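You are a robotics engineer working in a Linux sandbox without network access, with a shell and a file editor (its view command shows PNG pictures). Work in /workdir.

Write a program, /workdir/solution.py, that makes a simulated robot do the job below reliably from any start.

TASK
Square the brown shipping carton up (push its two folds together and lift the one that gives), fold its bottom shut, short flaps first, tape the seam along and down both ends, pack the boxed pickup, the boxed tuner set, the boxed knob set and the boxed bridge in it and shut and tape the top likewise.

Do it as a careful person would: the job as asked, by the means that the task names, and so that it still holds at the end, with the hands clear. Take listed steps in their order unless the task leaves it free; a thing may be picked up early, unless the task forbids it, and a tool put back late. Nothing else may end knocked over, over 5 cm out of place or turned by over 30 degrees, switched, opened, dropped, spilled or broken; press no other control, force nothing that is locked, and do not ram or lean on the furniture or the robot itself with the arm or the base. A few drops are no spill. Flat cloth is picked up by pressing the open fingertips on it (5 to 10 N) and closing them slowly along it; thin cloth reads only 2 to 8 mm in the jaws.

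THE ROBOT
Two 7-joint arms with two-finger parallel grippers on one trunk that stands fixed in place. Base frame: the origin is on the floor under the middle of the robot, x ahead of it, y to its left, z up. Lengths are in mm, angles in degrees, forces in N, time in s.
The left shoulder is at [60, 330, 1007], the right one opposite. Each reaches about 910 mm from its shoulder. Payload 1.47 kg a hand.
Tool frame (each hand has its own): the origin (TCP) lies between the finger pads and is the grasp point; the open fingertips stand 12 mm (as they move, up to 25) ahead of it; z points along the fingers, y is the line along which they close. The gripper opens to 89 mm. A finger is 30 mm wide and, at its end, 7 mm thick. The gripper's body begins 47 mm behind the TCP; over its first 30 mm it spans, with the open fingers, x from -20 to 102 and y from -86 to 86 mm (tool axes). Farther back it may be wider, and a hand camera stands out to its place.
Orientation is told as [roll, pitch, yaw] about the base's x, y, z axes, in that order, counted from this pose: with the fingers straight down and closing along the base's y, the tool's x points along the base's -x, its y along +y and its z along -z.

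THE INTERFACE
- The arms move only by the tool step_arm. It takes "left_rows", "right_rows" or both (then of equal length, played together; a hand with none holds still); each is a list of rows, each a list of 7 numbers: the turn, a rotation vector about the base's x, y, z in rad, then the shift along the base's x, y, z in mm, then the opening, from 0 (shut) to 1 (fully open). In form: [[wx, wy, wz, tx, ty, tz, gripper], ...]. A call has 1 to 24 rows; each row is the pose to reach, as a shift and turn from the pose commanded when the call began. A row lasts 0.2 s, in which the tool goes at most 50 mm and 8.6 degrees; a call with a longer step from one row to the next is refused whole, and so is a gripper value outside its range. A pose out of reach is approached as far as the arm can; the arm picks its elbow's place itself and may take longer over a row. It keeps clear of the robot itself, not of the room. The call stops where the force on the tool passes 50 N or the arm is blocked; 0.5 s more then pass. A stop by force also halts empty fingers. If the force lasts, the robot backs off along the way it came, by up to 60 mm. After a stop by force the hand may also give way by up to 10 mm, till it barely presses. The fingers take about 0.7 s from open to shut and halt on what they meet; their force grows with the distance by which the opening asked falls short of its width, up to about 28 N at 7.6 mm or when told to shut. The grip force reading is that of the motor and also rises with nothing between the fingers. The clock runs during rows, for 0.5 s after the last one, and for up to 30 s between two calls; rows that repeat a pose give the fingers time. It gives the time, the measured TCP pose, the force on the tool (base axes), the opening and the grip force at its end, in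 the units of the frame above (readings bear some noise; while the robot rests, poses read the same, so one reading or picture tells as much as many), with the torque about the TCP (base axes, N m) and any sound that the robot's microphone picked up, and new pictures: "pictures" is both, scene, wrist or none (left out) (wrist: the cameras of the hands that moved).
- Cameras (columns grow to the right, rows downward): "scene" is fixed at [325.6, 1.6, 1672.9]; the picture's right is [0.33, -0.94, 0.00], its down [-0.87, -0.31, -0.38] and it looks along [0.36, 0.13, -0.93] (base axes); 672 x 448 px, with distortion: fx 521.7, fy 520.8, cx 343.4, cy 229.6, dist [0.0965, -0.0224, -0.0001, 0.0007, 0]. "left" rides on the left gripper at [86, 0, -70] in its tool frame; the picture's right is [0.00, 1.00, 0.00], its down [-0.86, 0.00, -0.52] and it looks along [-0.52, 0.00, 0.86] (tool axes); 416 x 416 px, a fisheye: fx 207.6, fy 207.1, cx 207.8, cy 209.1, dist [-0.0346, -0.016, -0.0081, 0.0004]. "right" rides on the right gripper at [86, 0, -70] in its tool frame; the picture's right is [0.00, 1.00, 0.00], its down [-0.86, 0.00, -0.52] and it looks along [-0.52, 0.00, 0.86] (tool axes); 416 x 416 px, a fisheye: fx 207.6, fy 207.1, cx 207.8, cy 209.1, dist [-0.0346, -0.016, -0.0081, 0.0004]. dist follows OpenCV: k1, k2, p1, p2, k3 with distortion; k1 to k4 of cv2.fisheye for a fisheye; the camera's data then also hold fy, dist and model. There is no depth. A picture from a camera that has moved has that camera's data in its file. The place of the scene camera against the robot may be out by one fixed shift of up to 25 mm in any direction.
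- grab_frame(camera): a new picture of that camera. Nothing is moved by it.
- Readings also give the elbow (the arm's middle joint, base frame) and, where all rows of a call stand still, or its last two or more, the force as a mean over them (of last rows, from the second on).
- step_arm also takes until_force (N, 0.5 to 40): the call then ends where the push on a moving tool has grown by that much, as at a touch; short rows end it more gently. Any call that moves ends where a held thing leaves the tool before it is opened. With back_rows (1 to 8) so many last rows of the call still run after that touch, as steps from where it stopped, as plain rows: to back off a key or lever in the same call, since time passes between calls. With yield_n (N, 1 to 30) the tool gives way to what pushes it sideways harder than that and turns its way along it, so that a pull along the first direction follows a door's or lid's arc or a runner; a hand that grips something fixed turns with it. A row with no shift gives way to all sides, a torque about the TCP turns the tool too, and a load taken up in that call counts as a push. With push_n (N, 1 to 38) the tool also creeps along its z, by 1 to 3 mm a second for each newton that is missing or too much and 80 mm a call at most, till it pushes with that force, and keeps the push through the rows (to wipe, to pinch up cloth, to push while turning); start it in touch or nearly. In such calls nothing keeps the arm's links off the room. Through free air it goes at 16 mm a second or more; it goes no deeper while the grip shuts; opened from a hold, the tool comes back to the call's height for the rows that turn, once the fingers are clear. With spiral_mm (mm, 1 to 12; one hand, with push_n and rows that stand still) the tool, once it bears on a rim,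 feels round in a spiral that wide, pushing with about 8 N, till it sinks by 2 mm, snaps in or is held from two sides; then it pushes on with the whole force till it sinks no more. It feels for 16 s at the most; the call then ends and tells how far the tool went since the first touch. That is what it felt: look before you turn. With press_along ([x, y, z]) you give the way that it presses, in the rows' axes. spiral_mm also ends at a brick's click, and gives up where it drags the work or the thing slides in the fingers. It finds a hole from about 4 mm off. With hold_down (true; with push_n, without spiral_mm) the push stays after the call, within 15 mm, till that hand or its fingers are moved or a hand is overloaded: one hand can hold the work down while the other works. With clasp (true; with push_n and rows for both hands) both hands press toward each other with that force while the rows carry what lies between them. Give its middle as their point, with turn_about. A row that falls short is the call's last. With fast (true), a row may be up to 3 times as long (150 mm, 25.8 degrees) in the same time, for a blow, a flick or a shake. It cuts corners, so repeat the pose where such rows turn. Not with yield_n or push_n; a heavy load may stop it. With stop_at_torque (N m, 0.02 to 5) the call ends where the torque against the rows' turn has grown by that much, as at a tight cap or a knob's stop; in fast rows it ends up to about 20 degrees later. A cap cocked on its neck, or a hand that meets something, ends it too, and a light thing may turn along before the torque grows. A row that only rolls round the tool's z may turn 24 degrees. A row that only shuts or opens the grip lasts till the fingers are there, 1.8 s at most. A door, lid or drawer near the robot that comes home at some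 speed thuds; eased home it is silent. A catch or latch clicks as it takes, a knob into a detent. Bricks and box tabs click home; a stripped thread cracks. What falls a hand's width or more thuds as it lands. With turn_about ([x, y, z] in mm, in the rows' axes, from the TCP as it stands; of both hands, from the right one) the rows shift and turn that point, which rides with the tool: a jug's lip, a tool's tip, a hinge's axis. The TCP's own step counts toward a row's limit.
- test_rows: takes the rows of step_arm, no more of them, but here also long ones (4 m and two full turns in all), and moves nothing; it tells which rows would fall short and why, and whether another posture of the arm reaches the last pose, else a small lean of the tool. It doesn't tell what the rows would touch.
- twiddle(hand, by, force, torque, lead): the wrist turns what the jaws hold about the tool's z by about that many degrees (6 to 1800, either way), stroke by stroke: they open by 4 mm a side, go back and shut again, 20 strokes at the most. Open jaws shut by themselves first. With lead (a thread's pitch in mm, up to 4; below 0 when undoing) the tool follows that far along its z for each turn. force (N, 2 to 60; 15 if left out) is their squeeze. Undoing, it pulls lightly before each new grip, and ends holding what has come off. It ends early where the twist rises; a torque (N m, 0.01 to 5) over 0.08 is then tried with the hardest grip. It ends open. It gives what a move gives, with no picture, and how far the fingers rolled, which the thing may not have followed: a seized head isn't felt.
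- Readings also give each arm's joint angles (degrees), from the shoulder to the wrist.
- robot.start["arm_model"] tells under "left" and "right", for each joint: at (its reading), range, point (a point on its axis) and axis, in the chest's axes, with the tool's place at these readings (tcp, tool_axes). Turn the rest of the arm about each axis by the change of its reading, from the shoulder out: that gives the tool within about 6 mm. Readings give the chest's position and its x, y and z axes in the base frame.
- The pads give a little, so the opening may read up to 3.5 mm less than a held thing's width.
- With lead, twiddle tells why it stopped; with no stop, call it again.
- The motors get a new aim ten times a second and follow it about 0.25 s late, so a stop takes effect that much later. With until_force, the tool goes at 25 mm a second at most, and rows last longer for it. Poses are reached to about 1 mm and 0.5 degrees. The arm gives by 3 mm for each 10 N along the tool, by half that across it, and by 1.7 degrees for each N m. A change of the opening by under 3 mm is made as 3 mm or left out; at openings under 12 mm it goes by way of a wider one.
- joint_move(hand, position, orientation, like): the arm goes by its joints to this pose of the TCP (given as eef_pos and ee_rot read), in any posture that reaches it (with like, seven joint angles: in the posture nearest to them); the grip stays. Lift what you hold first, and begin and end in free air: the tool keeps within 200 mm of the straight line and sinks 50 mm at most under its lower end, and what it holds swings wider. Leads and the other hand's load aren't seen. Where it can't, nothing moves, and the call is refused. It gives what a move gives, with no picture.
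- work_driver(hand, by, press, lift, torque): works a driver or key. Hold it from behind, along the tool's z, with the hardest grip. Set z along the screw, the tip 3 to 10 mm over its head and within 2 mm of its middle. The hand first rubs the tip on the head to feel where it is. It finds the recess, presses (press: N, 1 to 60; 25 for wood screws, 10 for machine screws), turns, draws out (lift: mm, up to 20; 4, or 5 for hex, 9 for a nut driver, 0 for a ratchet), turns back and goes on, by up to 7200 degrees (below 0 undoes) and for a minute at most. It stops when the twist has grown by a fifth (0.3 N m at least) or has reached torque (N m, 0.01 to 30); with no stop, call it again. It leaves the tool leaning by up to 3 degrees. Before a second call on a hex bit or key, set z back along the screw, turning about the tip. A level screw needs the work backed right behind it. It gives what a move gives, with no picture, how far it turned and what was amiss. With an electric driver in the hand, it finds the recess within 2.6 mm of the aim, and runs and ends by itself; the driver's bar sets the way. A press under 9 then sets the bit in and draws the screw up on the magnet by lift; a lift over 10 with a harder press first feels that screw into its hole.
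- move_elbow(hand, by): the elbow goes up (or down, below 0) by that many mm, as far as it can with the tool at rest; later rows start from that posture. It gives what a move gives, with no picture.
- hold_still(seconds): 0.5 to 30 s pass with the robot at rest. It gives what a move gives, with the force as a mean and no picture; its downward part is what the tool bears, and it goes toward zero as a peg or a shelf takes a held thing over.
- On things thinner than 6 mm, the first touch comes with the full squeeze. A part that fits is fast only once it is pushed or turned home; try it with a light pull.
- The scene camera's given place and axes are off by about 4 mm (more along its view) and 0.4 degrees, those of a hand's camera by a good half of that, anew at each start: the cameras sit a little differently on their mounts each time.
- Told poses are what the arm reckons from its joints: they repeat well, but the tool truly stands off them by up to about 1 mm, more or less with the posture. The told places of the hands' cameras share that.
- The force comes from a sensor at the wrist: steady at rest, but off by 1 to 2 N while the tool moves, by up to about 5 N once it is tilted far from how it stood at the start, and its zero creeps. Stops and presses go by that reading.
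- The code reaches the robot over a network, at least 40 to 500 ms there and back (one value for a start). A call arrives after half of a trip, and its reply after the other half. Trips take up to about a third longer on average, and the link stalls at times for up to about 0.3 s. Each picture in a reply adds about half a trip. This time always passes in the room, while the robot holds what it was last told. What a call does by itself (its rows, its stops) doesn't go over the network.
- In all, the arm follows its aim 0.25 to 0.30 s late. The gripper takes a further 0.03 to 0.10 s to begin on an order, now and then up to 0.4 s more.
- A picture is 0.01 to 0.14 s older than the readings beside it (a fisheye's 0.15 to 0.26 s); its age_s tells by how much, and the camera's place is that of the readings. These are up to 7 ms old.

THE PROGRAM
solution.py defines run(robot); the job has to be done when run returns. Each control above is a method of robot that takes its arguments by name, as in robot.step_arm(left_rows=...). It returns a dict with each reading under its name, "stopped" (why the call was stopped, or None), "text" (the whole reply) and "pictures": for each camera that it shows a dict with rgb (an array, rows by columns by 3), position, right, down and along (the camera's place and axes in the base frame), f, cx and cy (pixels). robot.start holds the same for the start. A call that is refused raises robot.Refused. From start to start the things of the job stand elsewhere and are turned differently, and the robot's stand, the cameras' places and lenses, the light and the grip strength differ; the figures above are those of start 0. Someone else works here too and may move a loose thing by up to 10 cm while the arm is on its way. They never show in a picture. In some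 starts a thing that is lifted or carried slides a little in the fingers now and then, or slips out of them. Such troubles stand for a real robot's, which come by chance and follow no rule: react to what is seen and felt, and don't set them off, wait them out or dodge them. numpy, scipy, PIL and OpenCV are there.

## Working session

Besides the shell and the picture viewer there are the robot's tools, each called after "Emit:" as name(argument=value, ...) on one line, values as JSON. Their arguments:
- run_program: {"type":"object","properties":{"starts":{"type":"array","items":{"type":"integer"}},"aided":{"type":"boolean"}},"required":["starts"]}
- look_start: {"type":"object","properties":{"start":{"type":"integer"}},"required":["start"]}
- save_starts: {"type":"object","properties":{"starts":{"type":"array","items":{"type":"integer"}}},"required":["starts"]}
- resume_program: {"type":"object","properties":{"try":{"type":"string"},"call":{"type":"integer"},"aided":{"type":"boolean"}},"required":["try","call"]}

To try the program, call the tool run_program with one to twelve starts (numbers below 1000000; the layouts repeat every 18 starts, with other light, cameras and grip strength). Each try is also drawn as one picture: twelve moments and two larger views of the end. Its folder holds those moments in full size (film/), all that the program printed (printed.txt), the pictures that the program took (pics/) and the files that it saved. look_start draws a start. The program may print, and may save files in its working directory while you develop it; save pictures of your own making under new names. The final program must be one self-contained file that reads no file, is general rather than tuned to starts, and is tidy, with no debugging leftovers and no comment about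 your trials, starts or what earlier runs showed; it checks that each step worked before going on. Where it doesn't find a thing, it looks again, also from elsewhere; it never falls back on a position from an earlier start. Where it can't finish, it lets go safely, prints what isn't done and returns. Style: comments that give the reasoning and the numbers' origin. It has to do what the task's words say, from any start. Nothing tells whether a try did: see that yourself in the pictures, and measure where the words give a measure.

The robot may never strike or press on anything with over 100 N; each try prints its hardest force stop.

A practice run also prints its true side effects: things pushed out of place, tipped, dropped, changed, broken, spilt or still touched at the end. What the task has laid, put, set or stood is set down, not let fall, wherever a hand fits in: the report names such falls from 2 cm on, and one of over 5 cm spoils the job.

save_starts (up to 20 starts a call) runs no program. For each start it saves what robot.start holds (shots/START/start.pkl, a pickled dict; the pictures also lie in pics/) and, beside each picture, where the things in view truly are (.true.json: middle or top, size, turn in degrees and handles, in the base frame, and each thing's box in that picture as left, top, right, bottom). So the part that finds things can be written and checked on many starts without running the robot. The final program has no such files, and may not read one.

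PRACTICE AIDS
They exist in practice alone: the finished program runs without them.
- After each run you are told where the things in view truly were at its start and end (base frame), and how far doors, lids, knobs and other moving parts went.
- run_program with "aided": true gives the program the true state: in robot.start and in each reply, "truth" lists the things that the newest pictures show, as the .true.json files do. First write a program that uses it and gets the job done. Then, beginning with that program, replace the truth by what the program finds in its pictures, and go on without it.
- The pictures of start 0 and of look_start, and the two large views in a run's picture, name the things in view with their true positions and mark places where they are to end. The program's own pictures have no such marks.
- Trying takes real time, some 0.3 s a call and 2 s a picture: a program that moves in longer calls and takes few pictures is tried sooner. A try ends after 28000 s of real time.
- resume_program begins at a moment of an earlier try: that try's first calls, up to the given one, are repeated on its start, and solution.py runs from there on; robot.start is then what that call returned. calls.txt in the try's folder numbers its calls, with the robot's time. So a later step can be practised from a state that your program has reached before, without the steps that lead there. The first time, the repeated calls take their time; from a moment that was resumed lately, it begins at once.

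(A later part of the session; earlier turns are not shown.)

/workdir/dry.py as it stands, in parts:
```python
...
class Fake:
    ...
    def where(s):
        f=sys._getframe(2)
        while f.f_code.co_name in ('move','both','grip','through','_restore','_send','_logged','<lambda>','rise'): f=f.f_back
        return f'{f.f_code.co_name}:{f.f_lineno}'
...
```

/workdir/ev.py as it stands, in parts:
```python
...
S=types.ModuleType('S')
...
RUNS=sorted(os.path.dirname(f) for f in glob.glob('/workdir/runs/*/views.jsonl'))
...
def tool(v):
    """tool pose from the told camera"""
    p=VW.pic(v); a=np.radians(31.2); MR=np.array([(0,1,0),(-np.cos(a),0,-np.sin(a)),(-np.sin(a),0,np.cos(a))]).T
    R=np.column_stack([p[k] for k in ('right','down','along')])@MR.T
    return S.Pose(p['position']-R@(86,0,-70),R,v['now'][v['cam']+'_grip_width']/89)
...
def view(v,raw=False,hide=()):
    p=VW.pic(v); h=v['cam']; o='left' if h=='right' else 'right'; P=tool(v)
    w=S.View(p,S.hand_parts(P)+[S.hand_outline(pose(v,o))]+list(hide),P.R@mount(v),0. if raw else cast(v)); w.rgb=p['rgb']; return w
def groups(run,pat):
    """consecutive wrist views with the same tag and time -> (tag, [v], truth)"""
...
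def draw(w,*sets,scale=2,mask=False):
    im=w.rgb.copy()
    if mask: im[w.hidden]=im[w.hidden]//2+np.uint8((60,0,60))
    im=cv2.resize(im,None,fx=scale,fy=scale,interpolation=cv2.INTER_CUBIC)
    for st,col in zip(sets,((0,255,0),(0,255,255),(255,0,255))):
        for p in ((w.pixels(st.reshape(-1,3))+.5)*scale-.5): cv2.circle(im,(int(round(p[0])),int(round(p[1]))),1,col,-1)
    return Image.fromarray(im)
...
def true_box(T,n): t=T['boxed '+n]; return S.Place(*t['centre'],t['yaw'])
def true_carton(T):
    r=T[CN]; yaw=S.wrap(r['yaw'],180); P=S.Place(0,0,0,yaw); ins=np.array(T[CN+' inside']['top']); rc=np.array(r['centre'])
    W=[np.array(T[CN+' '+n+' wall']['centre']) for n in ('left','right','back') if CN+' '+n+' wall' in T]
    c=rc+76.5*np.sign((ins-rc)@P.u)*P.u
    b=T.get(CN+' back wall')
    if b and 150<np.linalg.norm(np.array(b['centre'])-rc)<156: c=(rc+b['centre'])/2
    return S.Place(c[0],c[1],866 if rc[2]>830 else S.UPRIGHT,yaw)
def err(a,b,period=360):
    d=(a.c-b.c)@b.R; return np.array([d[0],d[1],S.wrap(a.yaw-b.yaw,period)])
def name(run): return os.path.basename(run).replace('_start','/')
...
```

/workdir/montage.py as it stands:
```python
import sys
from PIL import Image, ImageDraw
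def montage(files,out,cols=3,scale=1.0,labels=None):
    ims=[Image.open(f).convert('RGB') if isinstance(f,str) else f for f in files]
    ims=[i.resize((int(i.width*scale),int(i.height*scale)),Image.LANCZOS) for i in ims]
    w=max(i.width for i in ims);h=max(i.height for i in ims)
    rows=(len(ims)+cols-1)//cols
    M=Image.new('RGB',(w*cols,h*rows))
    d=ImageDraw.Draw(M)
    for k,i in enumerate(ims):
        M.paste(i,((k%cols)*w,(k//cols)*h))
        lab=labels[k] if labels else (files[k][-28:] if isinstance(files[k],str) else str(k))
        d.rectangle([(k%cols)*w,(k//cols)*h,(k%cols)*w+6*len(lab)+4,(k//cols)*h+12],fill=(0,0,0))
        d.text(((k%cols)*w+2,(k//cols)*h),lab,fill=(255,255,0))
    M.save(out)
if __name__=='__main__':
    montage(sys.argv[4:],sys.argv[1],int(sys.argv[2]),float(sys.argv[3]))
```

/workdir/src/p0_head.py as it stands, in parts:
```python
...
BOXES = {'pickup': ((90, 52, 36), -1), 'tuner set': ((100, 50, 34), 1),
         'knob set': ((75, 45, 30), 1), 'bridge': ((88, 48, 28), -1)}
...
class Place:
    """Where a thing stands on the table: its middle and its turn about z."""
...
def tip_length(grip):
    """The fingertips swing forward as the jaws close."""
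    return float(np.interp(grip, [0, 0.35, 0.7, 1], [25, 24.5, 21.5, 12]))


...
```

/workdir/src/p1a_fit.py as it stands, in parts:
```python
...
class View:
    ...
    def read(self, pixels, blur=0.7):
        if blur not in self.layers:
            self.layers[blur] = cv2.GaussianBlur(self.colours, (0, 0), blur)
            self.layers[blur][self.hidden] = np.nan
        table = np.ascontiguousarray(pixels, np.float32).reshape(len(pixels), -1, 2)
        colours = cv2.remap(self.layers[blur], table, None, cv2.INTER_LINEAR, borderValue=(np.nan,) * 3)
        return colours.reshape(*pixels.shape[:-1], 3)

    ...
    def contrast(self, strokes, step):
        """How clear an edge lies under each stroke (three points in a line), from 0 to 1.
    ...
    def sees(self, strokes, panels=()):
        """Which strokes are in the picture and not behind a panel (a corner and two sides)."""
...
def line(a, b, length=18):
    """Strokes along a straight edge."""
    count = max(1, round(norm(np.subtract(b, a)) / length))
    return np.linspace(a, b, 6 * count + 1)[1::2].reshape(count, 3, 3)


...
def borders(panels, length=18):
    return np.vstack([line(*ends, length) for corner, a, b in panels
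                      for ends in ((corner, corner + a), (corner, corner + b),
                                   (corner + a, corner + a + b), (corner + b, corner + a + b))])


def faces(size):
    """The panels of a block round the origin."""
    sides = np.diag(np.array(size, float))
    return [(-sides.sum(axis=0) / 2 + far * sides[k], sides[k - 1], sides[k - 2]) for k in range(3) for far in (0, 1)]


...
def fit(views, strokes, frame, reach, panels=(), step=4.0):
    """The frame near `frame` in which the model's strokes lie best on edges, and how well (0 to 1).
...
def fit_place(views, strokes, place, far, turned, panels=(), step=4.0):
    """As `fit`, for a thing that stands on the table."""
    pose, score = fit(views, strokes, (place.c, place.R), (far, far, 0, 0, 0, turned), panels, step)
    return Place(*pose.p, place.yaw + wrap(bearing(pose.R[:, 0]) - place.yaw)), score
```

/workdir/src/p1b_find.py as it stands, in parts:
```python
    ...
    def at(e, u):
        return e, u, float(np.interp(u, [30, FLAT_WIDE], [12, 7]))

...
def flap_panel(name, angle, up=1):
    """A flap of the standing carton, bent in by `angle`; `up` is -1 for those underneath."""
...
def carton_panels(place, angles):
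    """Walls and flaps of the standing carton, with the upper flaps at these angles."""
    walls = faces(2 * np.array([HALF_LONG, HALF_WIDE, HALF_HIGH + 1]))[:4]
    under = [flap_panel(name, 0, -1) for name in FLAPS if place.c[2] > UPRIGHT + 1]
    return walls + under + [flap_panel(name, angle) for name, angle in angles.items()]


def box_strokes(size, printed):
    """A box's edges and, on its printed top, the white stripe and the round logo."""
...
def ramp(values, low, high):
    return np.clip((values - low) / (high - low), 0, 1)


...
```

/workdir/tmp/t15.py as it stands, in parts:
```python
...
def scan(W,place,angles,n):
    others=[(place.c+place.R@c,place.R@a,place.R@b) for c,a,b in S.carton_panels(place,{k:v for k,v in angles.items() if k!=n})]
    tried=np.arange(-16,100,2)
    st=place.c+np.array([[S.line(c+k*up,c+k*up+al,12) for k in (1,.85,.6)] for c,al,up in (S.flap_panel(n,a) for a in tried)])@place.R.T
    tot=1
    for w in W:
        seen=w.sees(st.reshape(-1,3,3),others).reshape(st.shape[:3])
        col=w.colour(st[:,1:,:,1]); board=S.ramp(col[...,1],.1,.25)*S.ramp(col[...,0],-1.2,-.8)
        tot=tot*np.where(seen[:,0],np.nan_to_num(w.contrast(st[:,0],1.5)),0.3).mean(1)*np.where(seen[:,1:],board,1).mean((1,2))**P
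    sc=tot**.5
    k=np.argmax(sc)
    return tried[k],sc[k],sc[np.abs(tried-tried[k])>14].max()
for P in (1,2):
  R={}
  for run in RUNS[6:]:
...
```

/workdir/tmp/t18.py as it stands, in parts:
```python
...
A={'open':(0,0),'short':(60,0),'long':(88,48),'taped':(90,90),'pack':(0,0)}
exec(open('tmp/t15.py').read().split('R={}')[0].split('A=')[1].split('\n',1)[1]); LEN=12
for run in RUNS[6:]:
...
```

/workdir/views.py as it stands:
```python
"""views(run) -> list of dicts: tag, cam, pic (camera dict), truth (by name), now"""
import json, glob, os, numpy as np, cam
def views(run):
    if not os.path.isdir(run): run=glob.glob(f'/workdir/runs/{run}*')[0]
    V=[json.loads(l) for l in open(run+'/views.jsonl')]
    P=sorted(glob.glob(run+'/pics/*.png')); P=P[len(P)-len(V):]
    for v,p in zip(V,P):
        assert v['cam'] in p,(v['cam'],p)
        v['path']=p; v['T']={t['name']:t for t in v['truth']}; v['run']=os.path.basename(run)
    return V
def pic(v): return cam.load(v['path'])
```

```bash
cd /workdir && python3 - <<'E'
s=open('tmp/t15.py').read()
s=s.replace("    tot=1\n","    ed=place.c+np.array([np.vstack([S.line(c+up,c+up+al,12),S.line(c+K*up,c+up,10),S.line(c+al+K*up,c+al+up,10)]) for c,al,up in (S.flap_panel(n,a) for a in tried)])@place.R.T\n    tot=1\n")
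s=s.replace("np.where(seen[:,0],np.nan_to_num(w.contrast(st[:,0],1.5)),0.3)","np.where(w.sees(ed.reshape(-1,3,3),others).reshape(ed.shape[:2]),np.nan_to_num(w.contrast(ed,1.5)),0.3)")
s=s.replace("S.ramp(col[...,0],-1.2,-.8)","S.ramp(col[...,0],B-.3,B)").replace("for P in (1,2):\n  R={}","for P,K,B in ((1,.6,-1.2),(1,.6,-9),(1,.3,-1.2)):\n  R={};print(P,K,B)")
open('tmp/t15.py','w').write(s)
E
./py tmp/t15.py
```

```text
1 0.6 -1.2
openB 12 err [ 0. -8. -2. -4.] [  2.   0.  84.   2.] bad [ 0  1  1  0] score [ 46.  36.  46.  40.] margin [ 16.  11.   6.   8.] [ 30.  23.  15.  16.]
shortB 12 err [-2. -2. -2. -2.] [ 2.  2.  2.  2.] bad [ 0  0  0  0] score [ 38.  32.  46.  36.] margin [ 10.   4.   6.   6.] [ 16.   9.  14.  12.]
longB 12 err [-75. -71.  -2.  -2.] [ 10.   9.   2.   0.] bad [ 7  6  0  0] score [ 30.  28.  46.  41.] margin [  1.   1.  14.   9.] [  3.   4.  22.  19.]
packT 12 err [ 1.  0. -3. -3.] [ 2.  2. -1.  3.] bad [ 0  0  0  0] score [ 43.  41.  37.  38.] margin [ 21.   5.   3.   6.] [ 29.  20.  17.  13.]
openT 10 err [ 1.  0. -2. -2.] [ 3.  4.  0.  1.] bad [ 0  0  0  0] score [ 48.  37.  45.  38.] margin [ 26.   7.  12.   9.] [ 30.  19.  20.  15.]
shortT 10 err [-1. -1. -1. -4.] [ 1.  0.  2.  1.] bad [ 0  0  0  0] score [ 42.  43.  50.  37.] margin [ 12.   6.  14.   6.] [ 18.  14.  20.  12.]
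longT 10 err [  -3. -104.   -1.   -2.] [ 1.  2.  2.  1.] bad [ 0  1  0  0] score [ 31.  30.  52.  35.] margin [  2.   1.  21.   7.] [  7.   7.  28.  21.]
1 0.6 -9
openB 12 err [ 0. -8. -2. -4.] [ 2.  0.  0.  2.] bad [ 0  1  0  0] score [ 46.  36.  46.  40.] margin [ 15.  11.   6.   7.] [ 30.  23.  16.  15.]
shortB 12 err [ -2. -72.  -2.  -2.] [ 2.  2.  2.  2.] bad [ 0  1  0  0] score [ 38.  33.  46.  36.] margin [ 10.   1.   4.   2.] [ 16.   5.  14.  11.]
longB 12 err [-75. -97.  -2.  -2.] [ 10.   9.   2.   2.] bad [ 4  6  0  0] score [ 30.  32.  46.  41.] margin [  0.   1.  14.   8.] [  4.   3.  22.  19.]
packT 12 err [ 1.  0. -3. -3.] [ 2.  2. -1.  3.] bad [ 0  0  0  0] score [ 43.  41.  45.  38.] margin [ 21.   5.  14.   6.] [ 29.  17.  19.  12.]
openT 10 err [ 1.  0. -2. -2.] [ 3.  4.  0.  1.] bad [ 0  0  0  0] score [ 48.  37.  48.  38.] margin [ 26.   7.  15.   7.] [ 30.  16.  21.  14.]
shortT 10 err [-1. -1. -1. -4.] [ 1.  0.  2.  1.] bad [ 0  0  0  0] score [ 42.  43.  50.  37.] margin [ 10.   6.  12.   6.] [ 16.  12.  19.  12.]
longT 10 err [  -3. -104.   -1.   -1.] [-0.  2.  2.  3.] bad [ 0  1  0  0] score [ 33.  33.  52.  35.] margin [  2.   0.  21.   7.] [  9.   7.  28.  25.]
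1 0.3 -1.2
openB 12 err [ 0. -2. -2. -4.] [  2.   0.  84.   2.] bad [ 0  0  1  0] score [ 46.  37.  42.  38.] margin [ 15.  13.   4.  10.] [ 29.  23.  17.  19.]
shortB 12 err [-2. -2. -2. -2.] [ 2.  2.  2.  2.] bad [ 0  0  0  0] score [ 37.  32.  43.  34.] margin [ 10.   4.   7.   7.] [ 15.   8.  14.  12.]
longB 12 err [-75. -71.  -2.  -2.] [ 9.  7.  2.  0.] bad [ 6  3  0  0] score [ 30.  30.  45.  40.] margin [  0.   1.  12.   9.] [  4.   5.  20.  17.]
packT 12 err [-1.  0. -3. -3.] [ 2.  2. -1.  3.] bad [ 0  0  0  0] score [ 43.  40.  36.  37.] margin [ 19.   7.   4.  10.] [ 28.  20.  18.  16.]
openT 10 err [ 1.  0. -2. -2.] [ 3.  4.  0.  1.] bad [ 0  0  0  0] score [ 47.  38.  43.  38.] margin [ 24.   9.  13.  13.] [ 29.  19.  21.  18.]
shortT 10 err [-1. -1. -1. -4.] [ 1.  0.  2.  1.] bad [ 0  0  0  0] score [ 40.  40.  48.  36.] margin [ 11.   5.  14.   6.] [ 16.  13.  20.  13.]
longT 10 err [  -3. -104.   -1.   -2.] [ 1.  2.  2.  1.] bad [ 0  1  0  0] score [ 32.  31.  50.  35.] margin [  3.   5.  20.   9.] [  9.   9.  26.  21.]
```

```bash
cd /workdir && cat > tmp/t17.py <<'E'
from ev import *
np.set_printoptions(precision=1,suppress=True,linewidth=250,sign=' ')
for run in RUNS[6:]:
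    for (tag,V,T),(_,V2,_) in zip(groups(run,'carton taped'),groups(run,'carton ends')):
        t=true_carton(T); W2=[view(v) for v in V2]; s=f'{name(run):7s}'
        for end in (1,-1):
            w=max(W2,key=lambda w:end*(w.at-t.c)@t.e)
            def sc(u): return np.nanmean(w.contrast(np.vstack([S.line(t.at(end*S.HALF_LONG,u+k*24,S.LID-8),t.at(end*S.HALF_LONG,u+k*24,S.LID-38),15) for k in (1,-1)]),2))
            a=np.array([sc(u) for u in range(-8,9)]); b=[sc(u) for u in (-14,14,-34,34,-38,38)]
            s+=f' | {a.max():.2f} at {a.argmax()-8} noise {np.nanmax(b):.2f}'
        print(s,end='\n' if t.c[2]<830 else '  ')
print()
E=[]
for run in RUNS[6:]:
    G=groups(run,'carton (carry|packed .*)')
    for (tag,V,T),(tag2,_,_) in zip(G,G[1:]):
        if tag!='carton carry' or 'packed' not in tag2: continue
        n=tag2[14:]; v=V[0]; P=tool(v); size=S.BOXES[n][0]; w=view(v); b=true_box(T,n)
        sgn=np.sign(b.e@P.R[:,0]); Rn=np.diag([sgn,-sgn,-1.])
        c0=np.array([-S.BOXES[n][0][0]*0+size[0]/2-60,0,S.tip_length(size[1]/89)-15+size[2]/2])
        f,sc=S.fit([w],S.box_strokes(size,True),(P.p+P.R@c0,P.R@Rn),(12,2,10,0,16,0),S.faces(size),step=2)
        e=(f.p-b.c)@P.R; pitch=np.degrees(np.arcsin(f.R[:,0]@P.R[:,2]))
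        E.append([*e,*((b.c-P.p)@P.R-c0),pitch,T['boxed '+n]['tilt'],100*sc])
        # carton with box hidden
        t=true_carton(T); Pn=S.carton_panels(t,dict.fromkeys(S.FLAPS,0)); corners=f.p+(np.array([[i,j,k] for i in(-.5,.5) for j in(-.5,.5) for k in(-.5,.5)])*size)@f.R.T
        p,s2=S.fit_place([view(v,hide=[corners])],S.borders(Pn),S.Place(t.c[0]+4,t.c[1]-3,t.c[2],t.yaw+1),12,4,Pn); E[-1]+=[*err(p,t),100*s2]
E=np.array(E); print(len(E),'mean',E.mean(0),'\nsd',E.std(0),'\nmin',E.min(0),'\nmax',E.max(0))
E
./py tmp/t17.py 2>&1 | grep -v Warn
```

```text
040/1   | 0.39 at -1 noise 0.19 | 0.36 at 0 noise 0.49  040/10  | 0.38 at 0 noise 0.16 | 0.33 at -3 noise 0.47  040/12  | 0.58 at 2 noise 0.14 | 0.62 at 2 noise 0.17  040/12  | 0.55 at 3 noise 0.18 | 0.27 at 0 noise 0.46
040/14  | 0.41 at 0 noise 0.16 | 0.69 at -3 noise 0.60  040/14  | 0.44 at 4 noise 0.13 | 0.07 at -7 noise 0.08
040/17  | 0.44 at -2 noise 0.19 | 0.68 at 0 noise 0.45  040/17  | 0.44 at -1 noise 0.24 | 0.74 at 0 noise 0.11
040/2   | 0.52 at 0 noise 0.11 | 0.70 at 1 noise 0.09  040/2   | 0.54 at 1 noise 0.17 | 0.61 at -1 noise 0.26
040/3   | 0.40 at 1 noise 0.17 | 0.63 at 0 noise 0.39  040/3   | 0.46 at 2 noise 0.11 | 0.63 at -1 noise 0.12
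040/5   | 0.52 at 1 noise 0.31 | 0.75 at -4 noise 0.19  040/7   | 0.43 at -1 noise 0.21 | 0.67 at 0 noise 0.41  040/7   | 0.44 at -2 noise 0.24 | 0.68 at 1 noise 0.19
040/8   | 0.44 at -2 noise 0.21 | 0.62 at -2 noise 0.57  040/8   | 0.47 at 1 noise 0.13 | 0.70 at -2 noise 0.20

42 mean [-0.8 -0.   1.8  0.2  0.1  0.4  1.1  5.6 64.7 -0.2  0.3  0.9 41.3] 
sd [ 1.9  1.4  2.9  0.9  1.   1.5  4.6  5.3  7.6  0.8  2.1  0.6  1.8] 
min [ -6.2  -2.7  -7.6  -2.5  -2.1  -3.  -11.7   0.   50.3  -1.7  -3.   -0.1  36.6] 
max [  4.9   3.    9.3   2.1   2.2   4.   12.9  12.   76.9   2.3   9.7   3.1  45.4]
```

```bash
cd /workdir && cat > tmp/t16.py <<'E'
from ev import *
ims=[]
for run in ['040_start14','040_start12']:
    G=groups('/workdir/runs/'+run,'carton (ends)')
    tag,V,T=G[1]; t=true_carton(T)
    st=np.vstack([S.line(t.at(end*S.HALF_LONG,k*24,S.LID-8),t.at(end*S.HALF_LONG,k*24,S.LID-38),15) for k in (1,-1) for end in (1,-1)])
    for v in V: ims.append(draw(view(v),st,scale=2,mask=False).crop((100,280,600,760)))
for tag,V,T in groups('/workdir/runs/040_start14','carton packed.*'):
    ims.append(draw(view(V[0]),scale=1.5).crop((60,40,560,520)))
montage(ims,'tmp/a.png',4,scale=.75,labels=['']*12)
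E
./py tmp/t16.py
```

```text
(no output)
```

View /workdir/tmp/a.png

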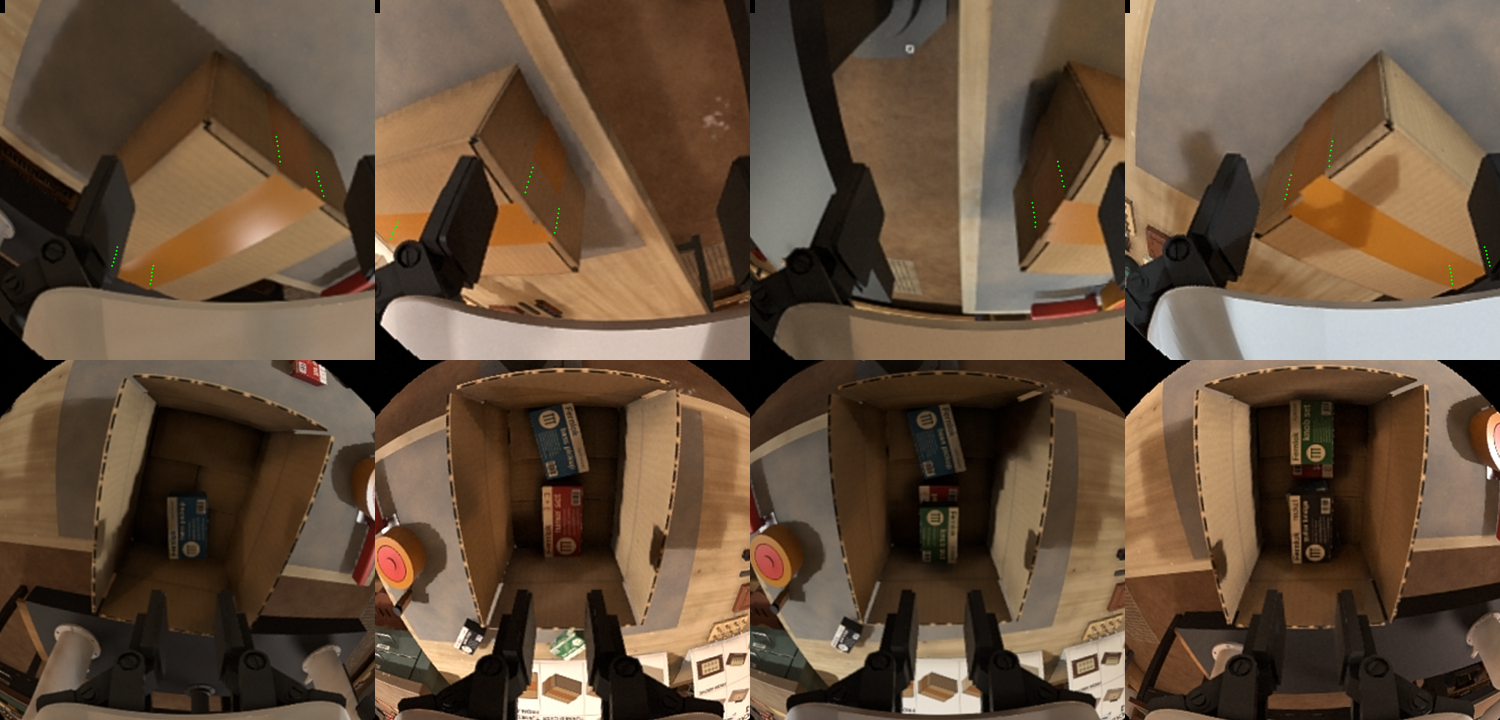

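```bash
cd /workdir && for r in 040_start14 040_start12 040_start17; do echo $r; grep -n " tape:\| press:" runs/$r/moves.txt | tail -22 | cut -c1-150 | sed 's/ q [-0-9 ]*//' | tail -19; done; grep "CARTON\|SEAT" runs/040_start14/printed.txt | tail -9
```

```text
040_start14
198:502.8 tape:1002 |r 655 74 968 F 0.4 -0.7 -4.2 w22/25
199:504.6 tape:1004 |r 637 75 970 F 4.6 -1.1 -4.3 w22/25rip 
200:506.5 tape:1006 |r 631 75 1014 F 4.4 -0.8 -4.7 w22/25rip 
201:511.9 tape:1008 |r 488 96 1038 F 0.9 -0.7 2.9 w22/25rip, rip 
202:514.0 tape:1008 |r 434 102 1035 F 1.1 -0.6 3.0 w22/25rip 
203:516.8 tape:1022 |l 519 234 922 F 0.4 -0.3 0.2 w53/0
204:521.5 tape:1023 |r 248 124 1001 F 1.0 -0.9 2.3 w22/25rip, rip, rip, rip 
205:523.1 tape:1024 |l 503 113 884 F 0.6 0.0 0.0 w53/0
206:524.5 tape:1026 |l 505 113 871 F -0.5 0.4 8.9 w54/2
207:525.4 press:665 |l 505 113 870 F -1.5 0.9 12.7 w54/2
208:528.8 tape:1029 |r 205 132 979 F -5.3 -0.4 5.6 w22/25rip 
209:530.9 tape:1032 |r 209 128 932 F -0.2 -0.5 -4.8 w22/25
210:532.6 tape:1034 |r 243 125 958 F 0.3 -0.9 -4.7 w22/25
211:533.8 tape:1034 |r 263 122 968 F 0.8 -0.5 -5.0 w22/25
212:534.9 tape:1034 |r 279 120 974 F -0.1 -0.9 -4.6 w22/25snap 
213:537.1 tape:1039 |r 236 125 965 F 0.1 -0.6 -4.8 w22/25
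214:540.2 tape:1040 |r 343 -80 1068 F 0.4 -0.6 -4.7 w22/25
215:541.5 tape:1041 |l 510 165 952 F 0.9 0.2 -0.2 w53/0
223:560.3 tape:1202 |l 590 155 906 F 0.4 0.3 0.5 w89/0|r 277 47 905 F 0.3 -0.6 0.2 w89/0 q 53 -2 7 130 0 52 173  
040_start12
191:512.9 tape:1002 |r 691 -74 972 F -0.8 1.8 -2.8 w22/24
192:514.8 tape:1004 |r 672 -70 973 F 3.2 0.8 -2.4 w22/23rip 
193:516.8 tape:1006 |r 665 -69 1017 F 3.1 0.9 -2.7 w22/24rip 
194:522.3 tape:1008 |r 526 -33 1040 F -0.1 0.9 5.8 w22/24rip, rip 
195:524.5 tape:1008 |r 473 -20 1038 F -0.2 1.2 4.9 w22/24rip 
196:527.5 tape:1022 |l 575 103 923 F -0.5 0.0 0.8 w54/0
197:533.2 tape:1023 |r 289 25 1004 F -0.7 1.0 2.6 w22/24rip, rip, rip, rip 
198:535.8 tape:1024 |l 546 -15 884 F -0.2 -0.2 0.9 w54/0
199:537.4 tape:1026 |l 547 -15 872 F -2.3 1.0 10.0 w55/2
200:538.3 press:665 |l 547 -15 872 F -2.3 0.3 12.8 w54/2
201:541.9 tape:1029 |r 247 38 980 F -7.8 2.8 6.8 w22/24rip 
202:542.8 press:665 |r 246 37 974 F -3.0 1.7 -3.8 w22/24rip 
203:543.8 press:665 |r 249 36 975 F -5.0 2.5 -2.3 w22/24
204:545.9 tape:1032 |r 249 36 935 F -5.0 2.5 -2.1 w22/24rip 
205:547.7 tape:1034 |r 283 28 960 F -6.7 2.5 -1.3 w23/24snap 
206:548.8 tape:1039 |r 279 29 969 F -1.0 1.6 -2.7 w22/24
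207:552.0 tape:1040 |r 359 -187 1071 F -1.2 1.5 -2.3 w22/24
208:553.5 tape:1041 |l 558 36 952 F -0.3 -0.2 1.0 w54/0
216:579.2 tape:1202 |r 597 -119 906 F -0.4 1.0 -0.3 w89/0|l 340 88 906 F -0.1 -0.5 0.9 w88/0 q 17 -16 23 143 8 52 128  
040_start17
237:647.5 tape:1008 |r 586 23 1040 F -0.7 -0.5 5.0 w22/21rip, rip 
238:650.0 tape:1008 |r 533 30 1038 F -0.6 -0.8 5.2 w22/21rip 
239:653.2 tape:1022 |l 620 166 923 F -0.3 -0.1 0.2 w54/0
240:658.1 tape:1023 |r 346 52 1003 F -0.3 0.3 3.3 w22/21rip, rip, rip, rip 
241:660.0 tape:1024 |l 605 44 885 F -0.1 -0.3 0.2 w54/0
242:661.8 tape:1026 |l 606 44 872 F -2.5 1.5 7.6 w54/4
243:662.9 press:665 |l 606 44 871 F -2.7 1.6 11.1 w54/2
244:664.0 press:665 |l 606 44 871 F -3.4 2.1 13.0 w55/3
245:667.6 tape:1029 |r 304 58 974 F -3.2 0.6 -3.3 w22/21rip, rip 
246:668.6 press:665 |r 305 58 973 F -3.2 1.1 -3.2 w22/20
247:669.8 press:665 |r 307 58 973 F -5.3 0.8 -2.7 w22/21
248:672.0 tape:1032 |r 307 57 933 F -4.1 0.7 -2.6 w23/21rip 
249:673.9 tape:1034 |r 341 53 959 F -5.9 -0.1 -2.1 w23/21rip, snap, rip, snap, rip, snap, rip, snap 
250:675.1 tape:1039 |r 338 54 968 F -0.5 0.5 -3.3 w22/21
251:678.5 tape:1040 |r 440 -152 1071 F -0.7 0.4 -3.2 w22/20
252:679.7 tape:1041 |l 610 85 932 F -0.7 0.3 -0.2 w53/0stopped in row 3 (left hand): the held thing left the tool; the command
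253:680.8 tape:1041 |r 441 -148 1071 F -0.9 0.6 -3.2 w22/21
254:682.1 tape:1041 |l 611 97 953 F -0.2 -0.4 -0.3 w53/0
262:703.7 tape:1202 |l 685 86 905 F 0.1 0.1 0.1 w89/0|r 371 -17 906 F -0.7 0.0 0.1 w89/0 q 40 -1 5 129 0 52 159  
  CARTON packed bridge (452, 100) turned -6 z 792.0 tilt 90 backB=90 frontB=90 leftB=90 leftW=88 rightB=90
  CARTON open (452, 100) turned -6 z 792.0 tilt 90 backB=90 frontB=90 leftB=90 leftW=88 rightB=90
  CARTON short (452, 100) turned -7 z 792.0 tilt 90 backB=90 frontB=90 leftB=90 leftT=58 leftW=88 rightB=90 rightT=58
  CARTON long (452, 100) turned -7 z 792.0 tilt 90 backB=90 backT=52 frontB=90 frontT=43 leftB=90 leftT=88 leftW=88 rightB=90 rightT=88
  CARTON held (452, 100) turned -7 z 792.0 tilt 90 backB=90 backT=88 frontB=90 frontT=88 leftB=90 leftT=90 leftW=88 rightB=90 rightT=90
  SEAT [ 0.2 -0.   1.5] 0.7
  SEAT [-2.2  0.   1.7] -3.6
  CARTON taped (459, 99) turned -6 z 792.0 tilt 90 backB=90 backT=90 frontB=90 frontT=90 leftB=90 leftT=90 leftW=88 rightB=90 rightT=90
  CARTON ends (465, 99) turned -6 z 792.0 tilt 90 backB=90 backT=90 frontB=90 frontT=90 leftB=90 leftT=90 leftW=88 rightB=90 rightT=90
```

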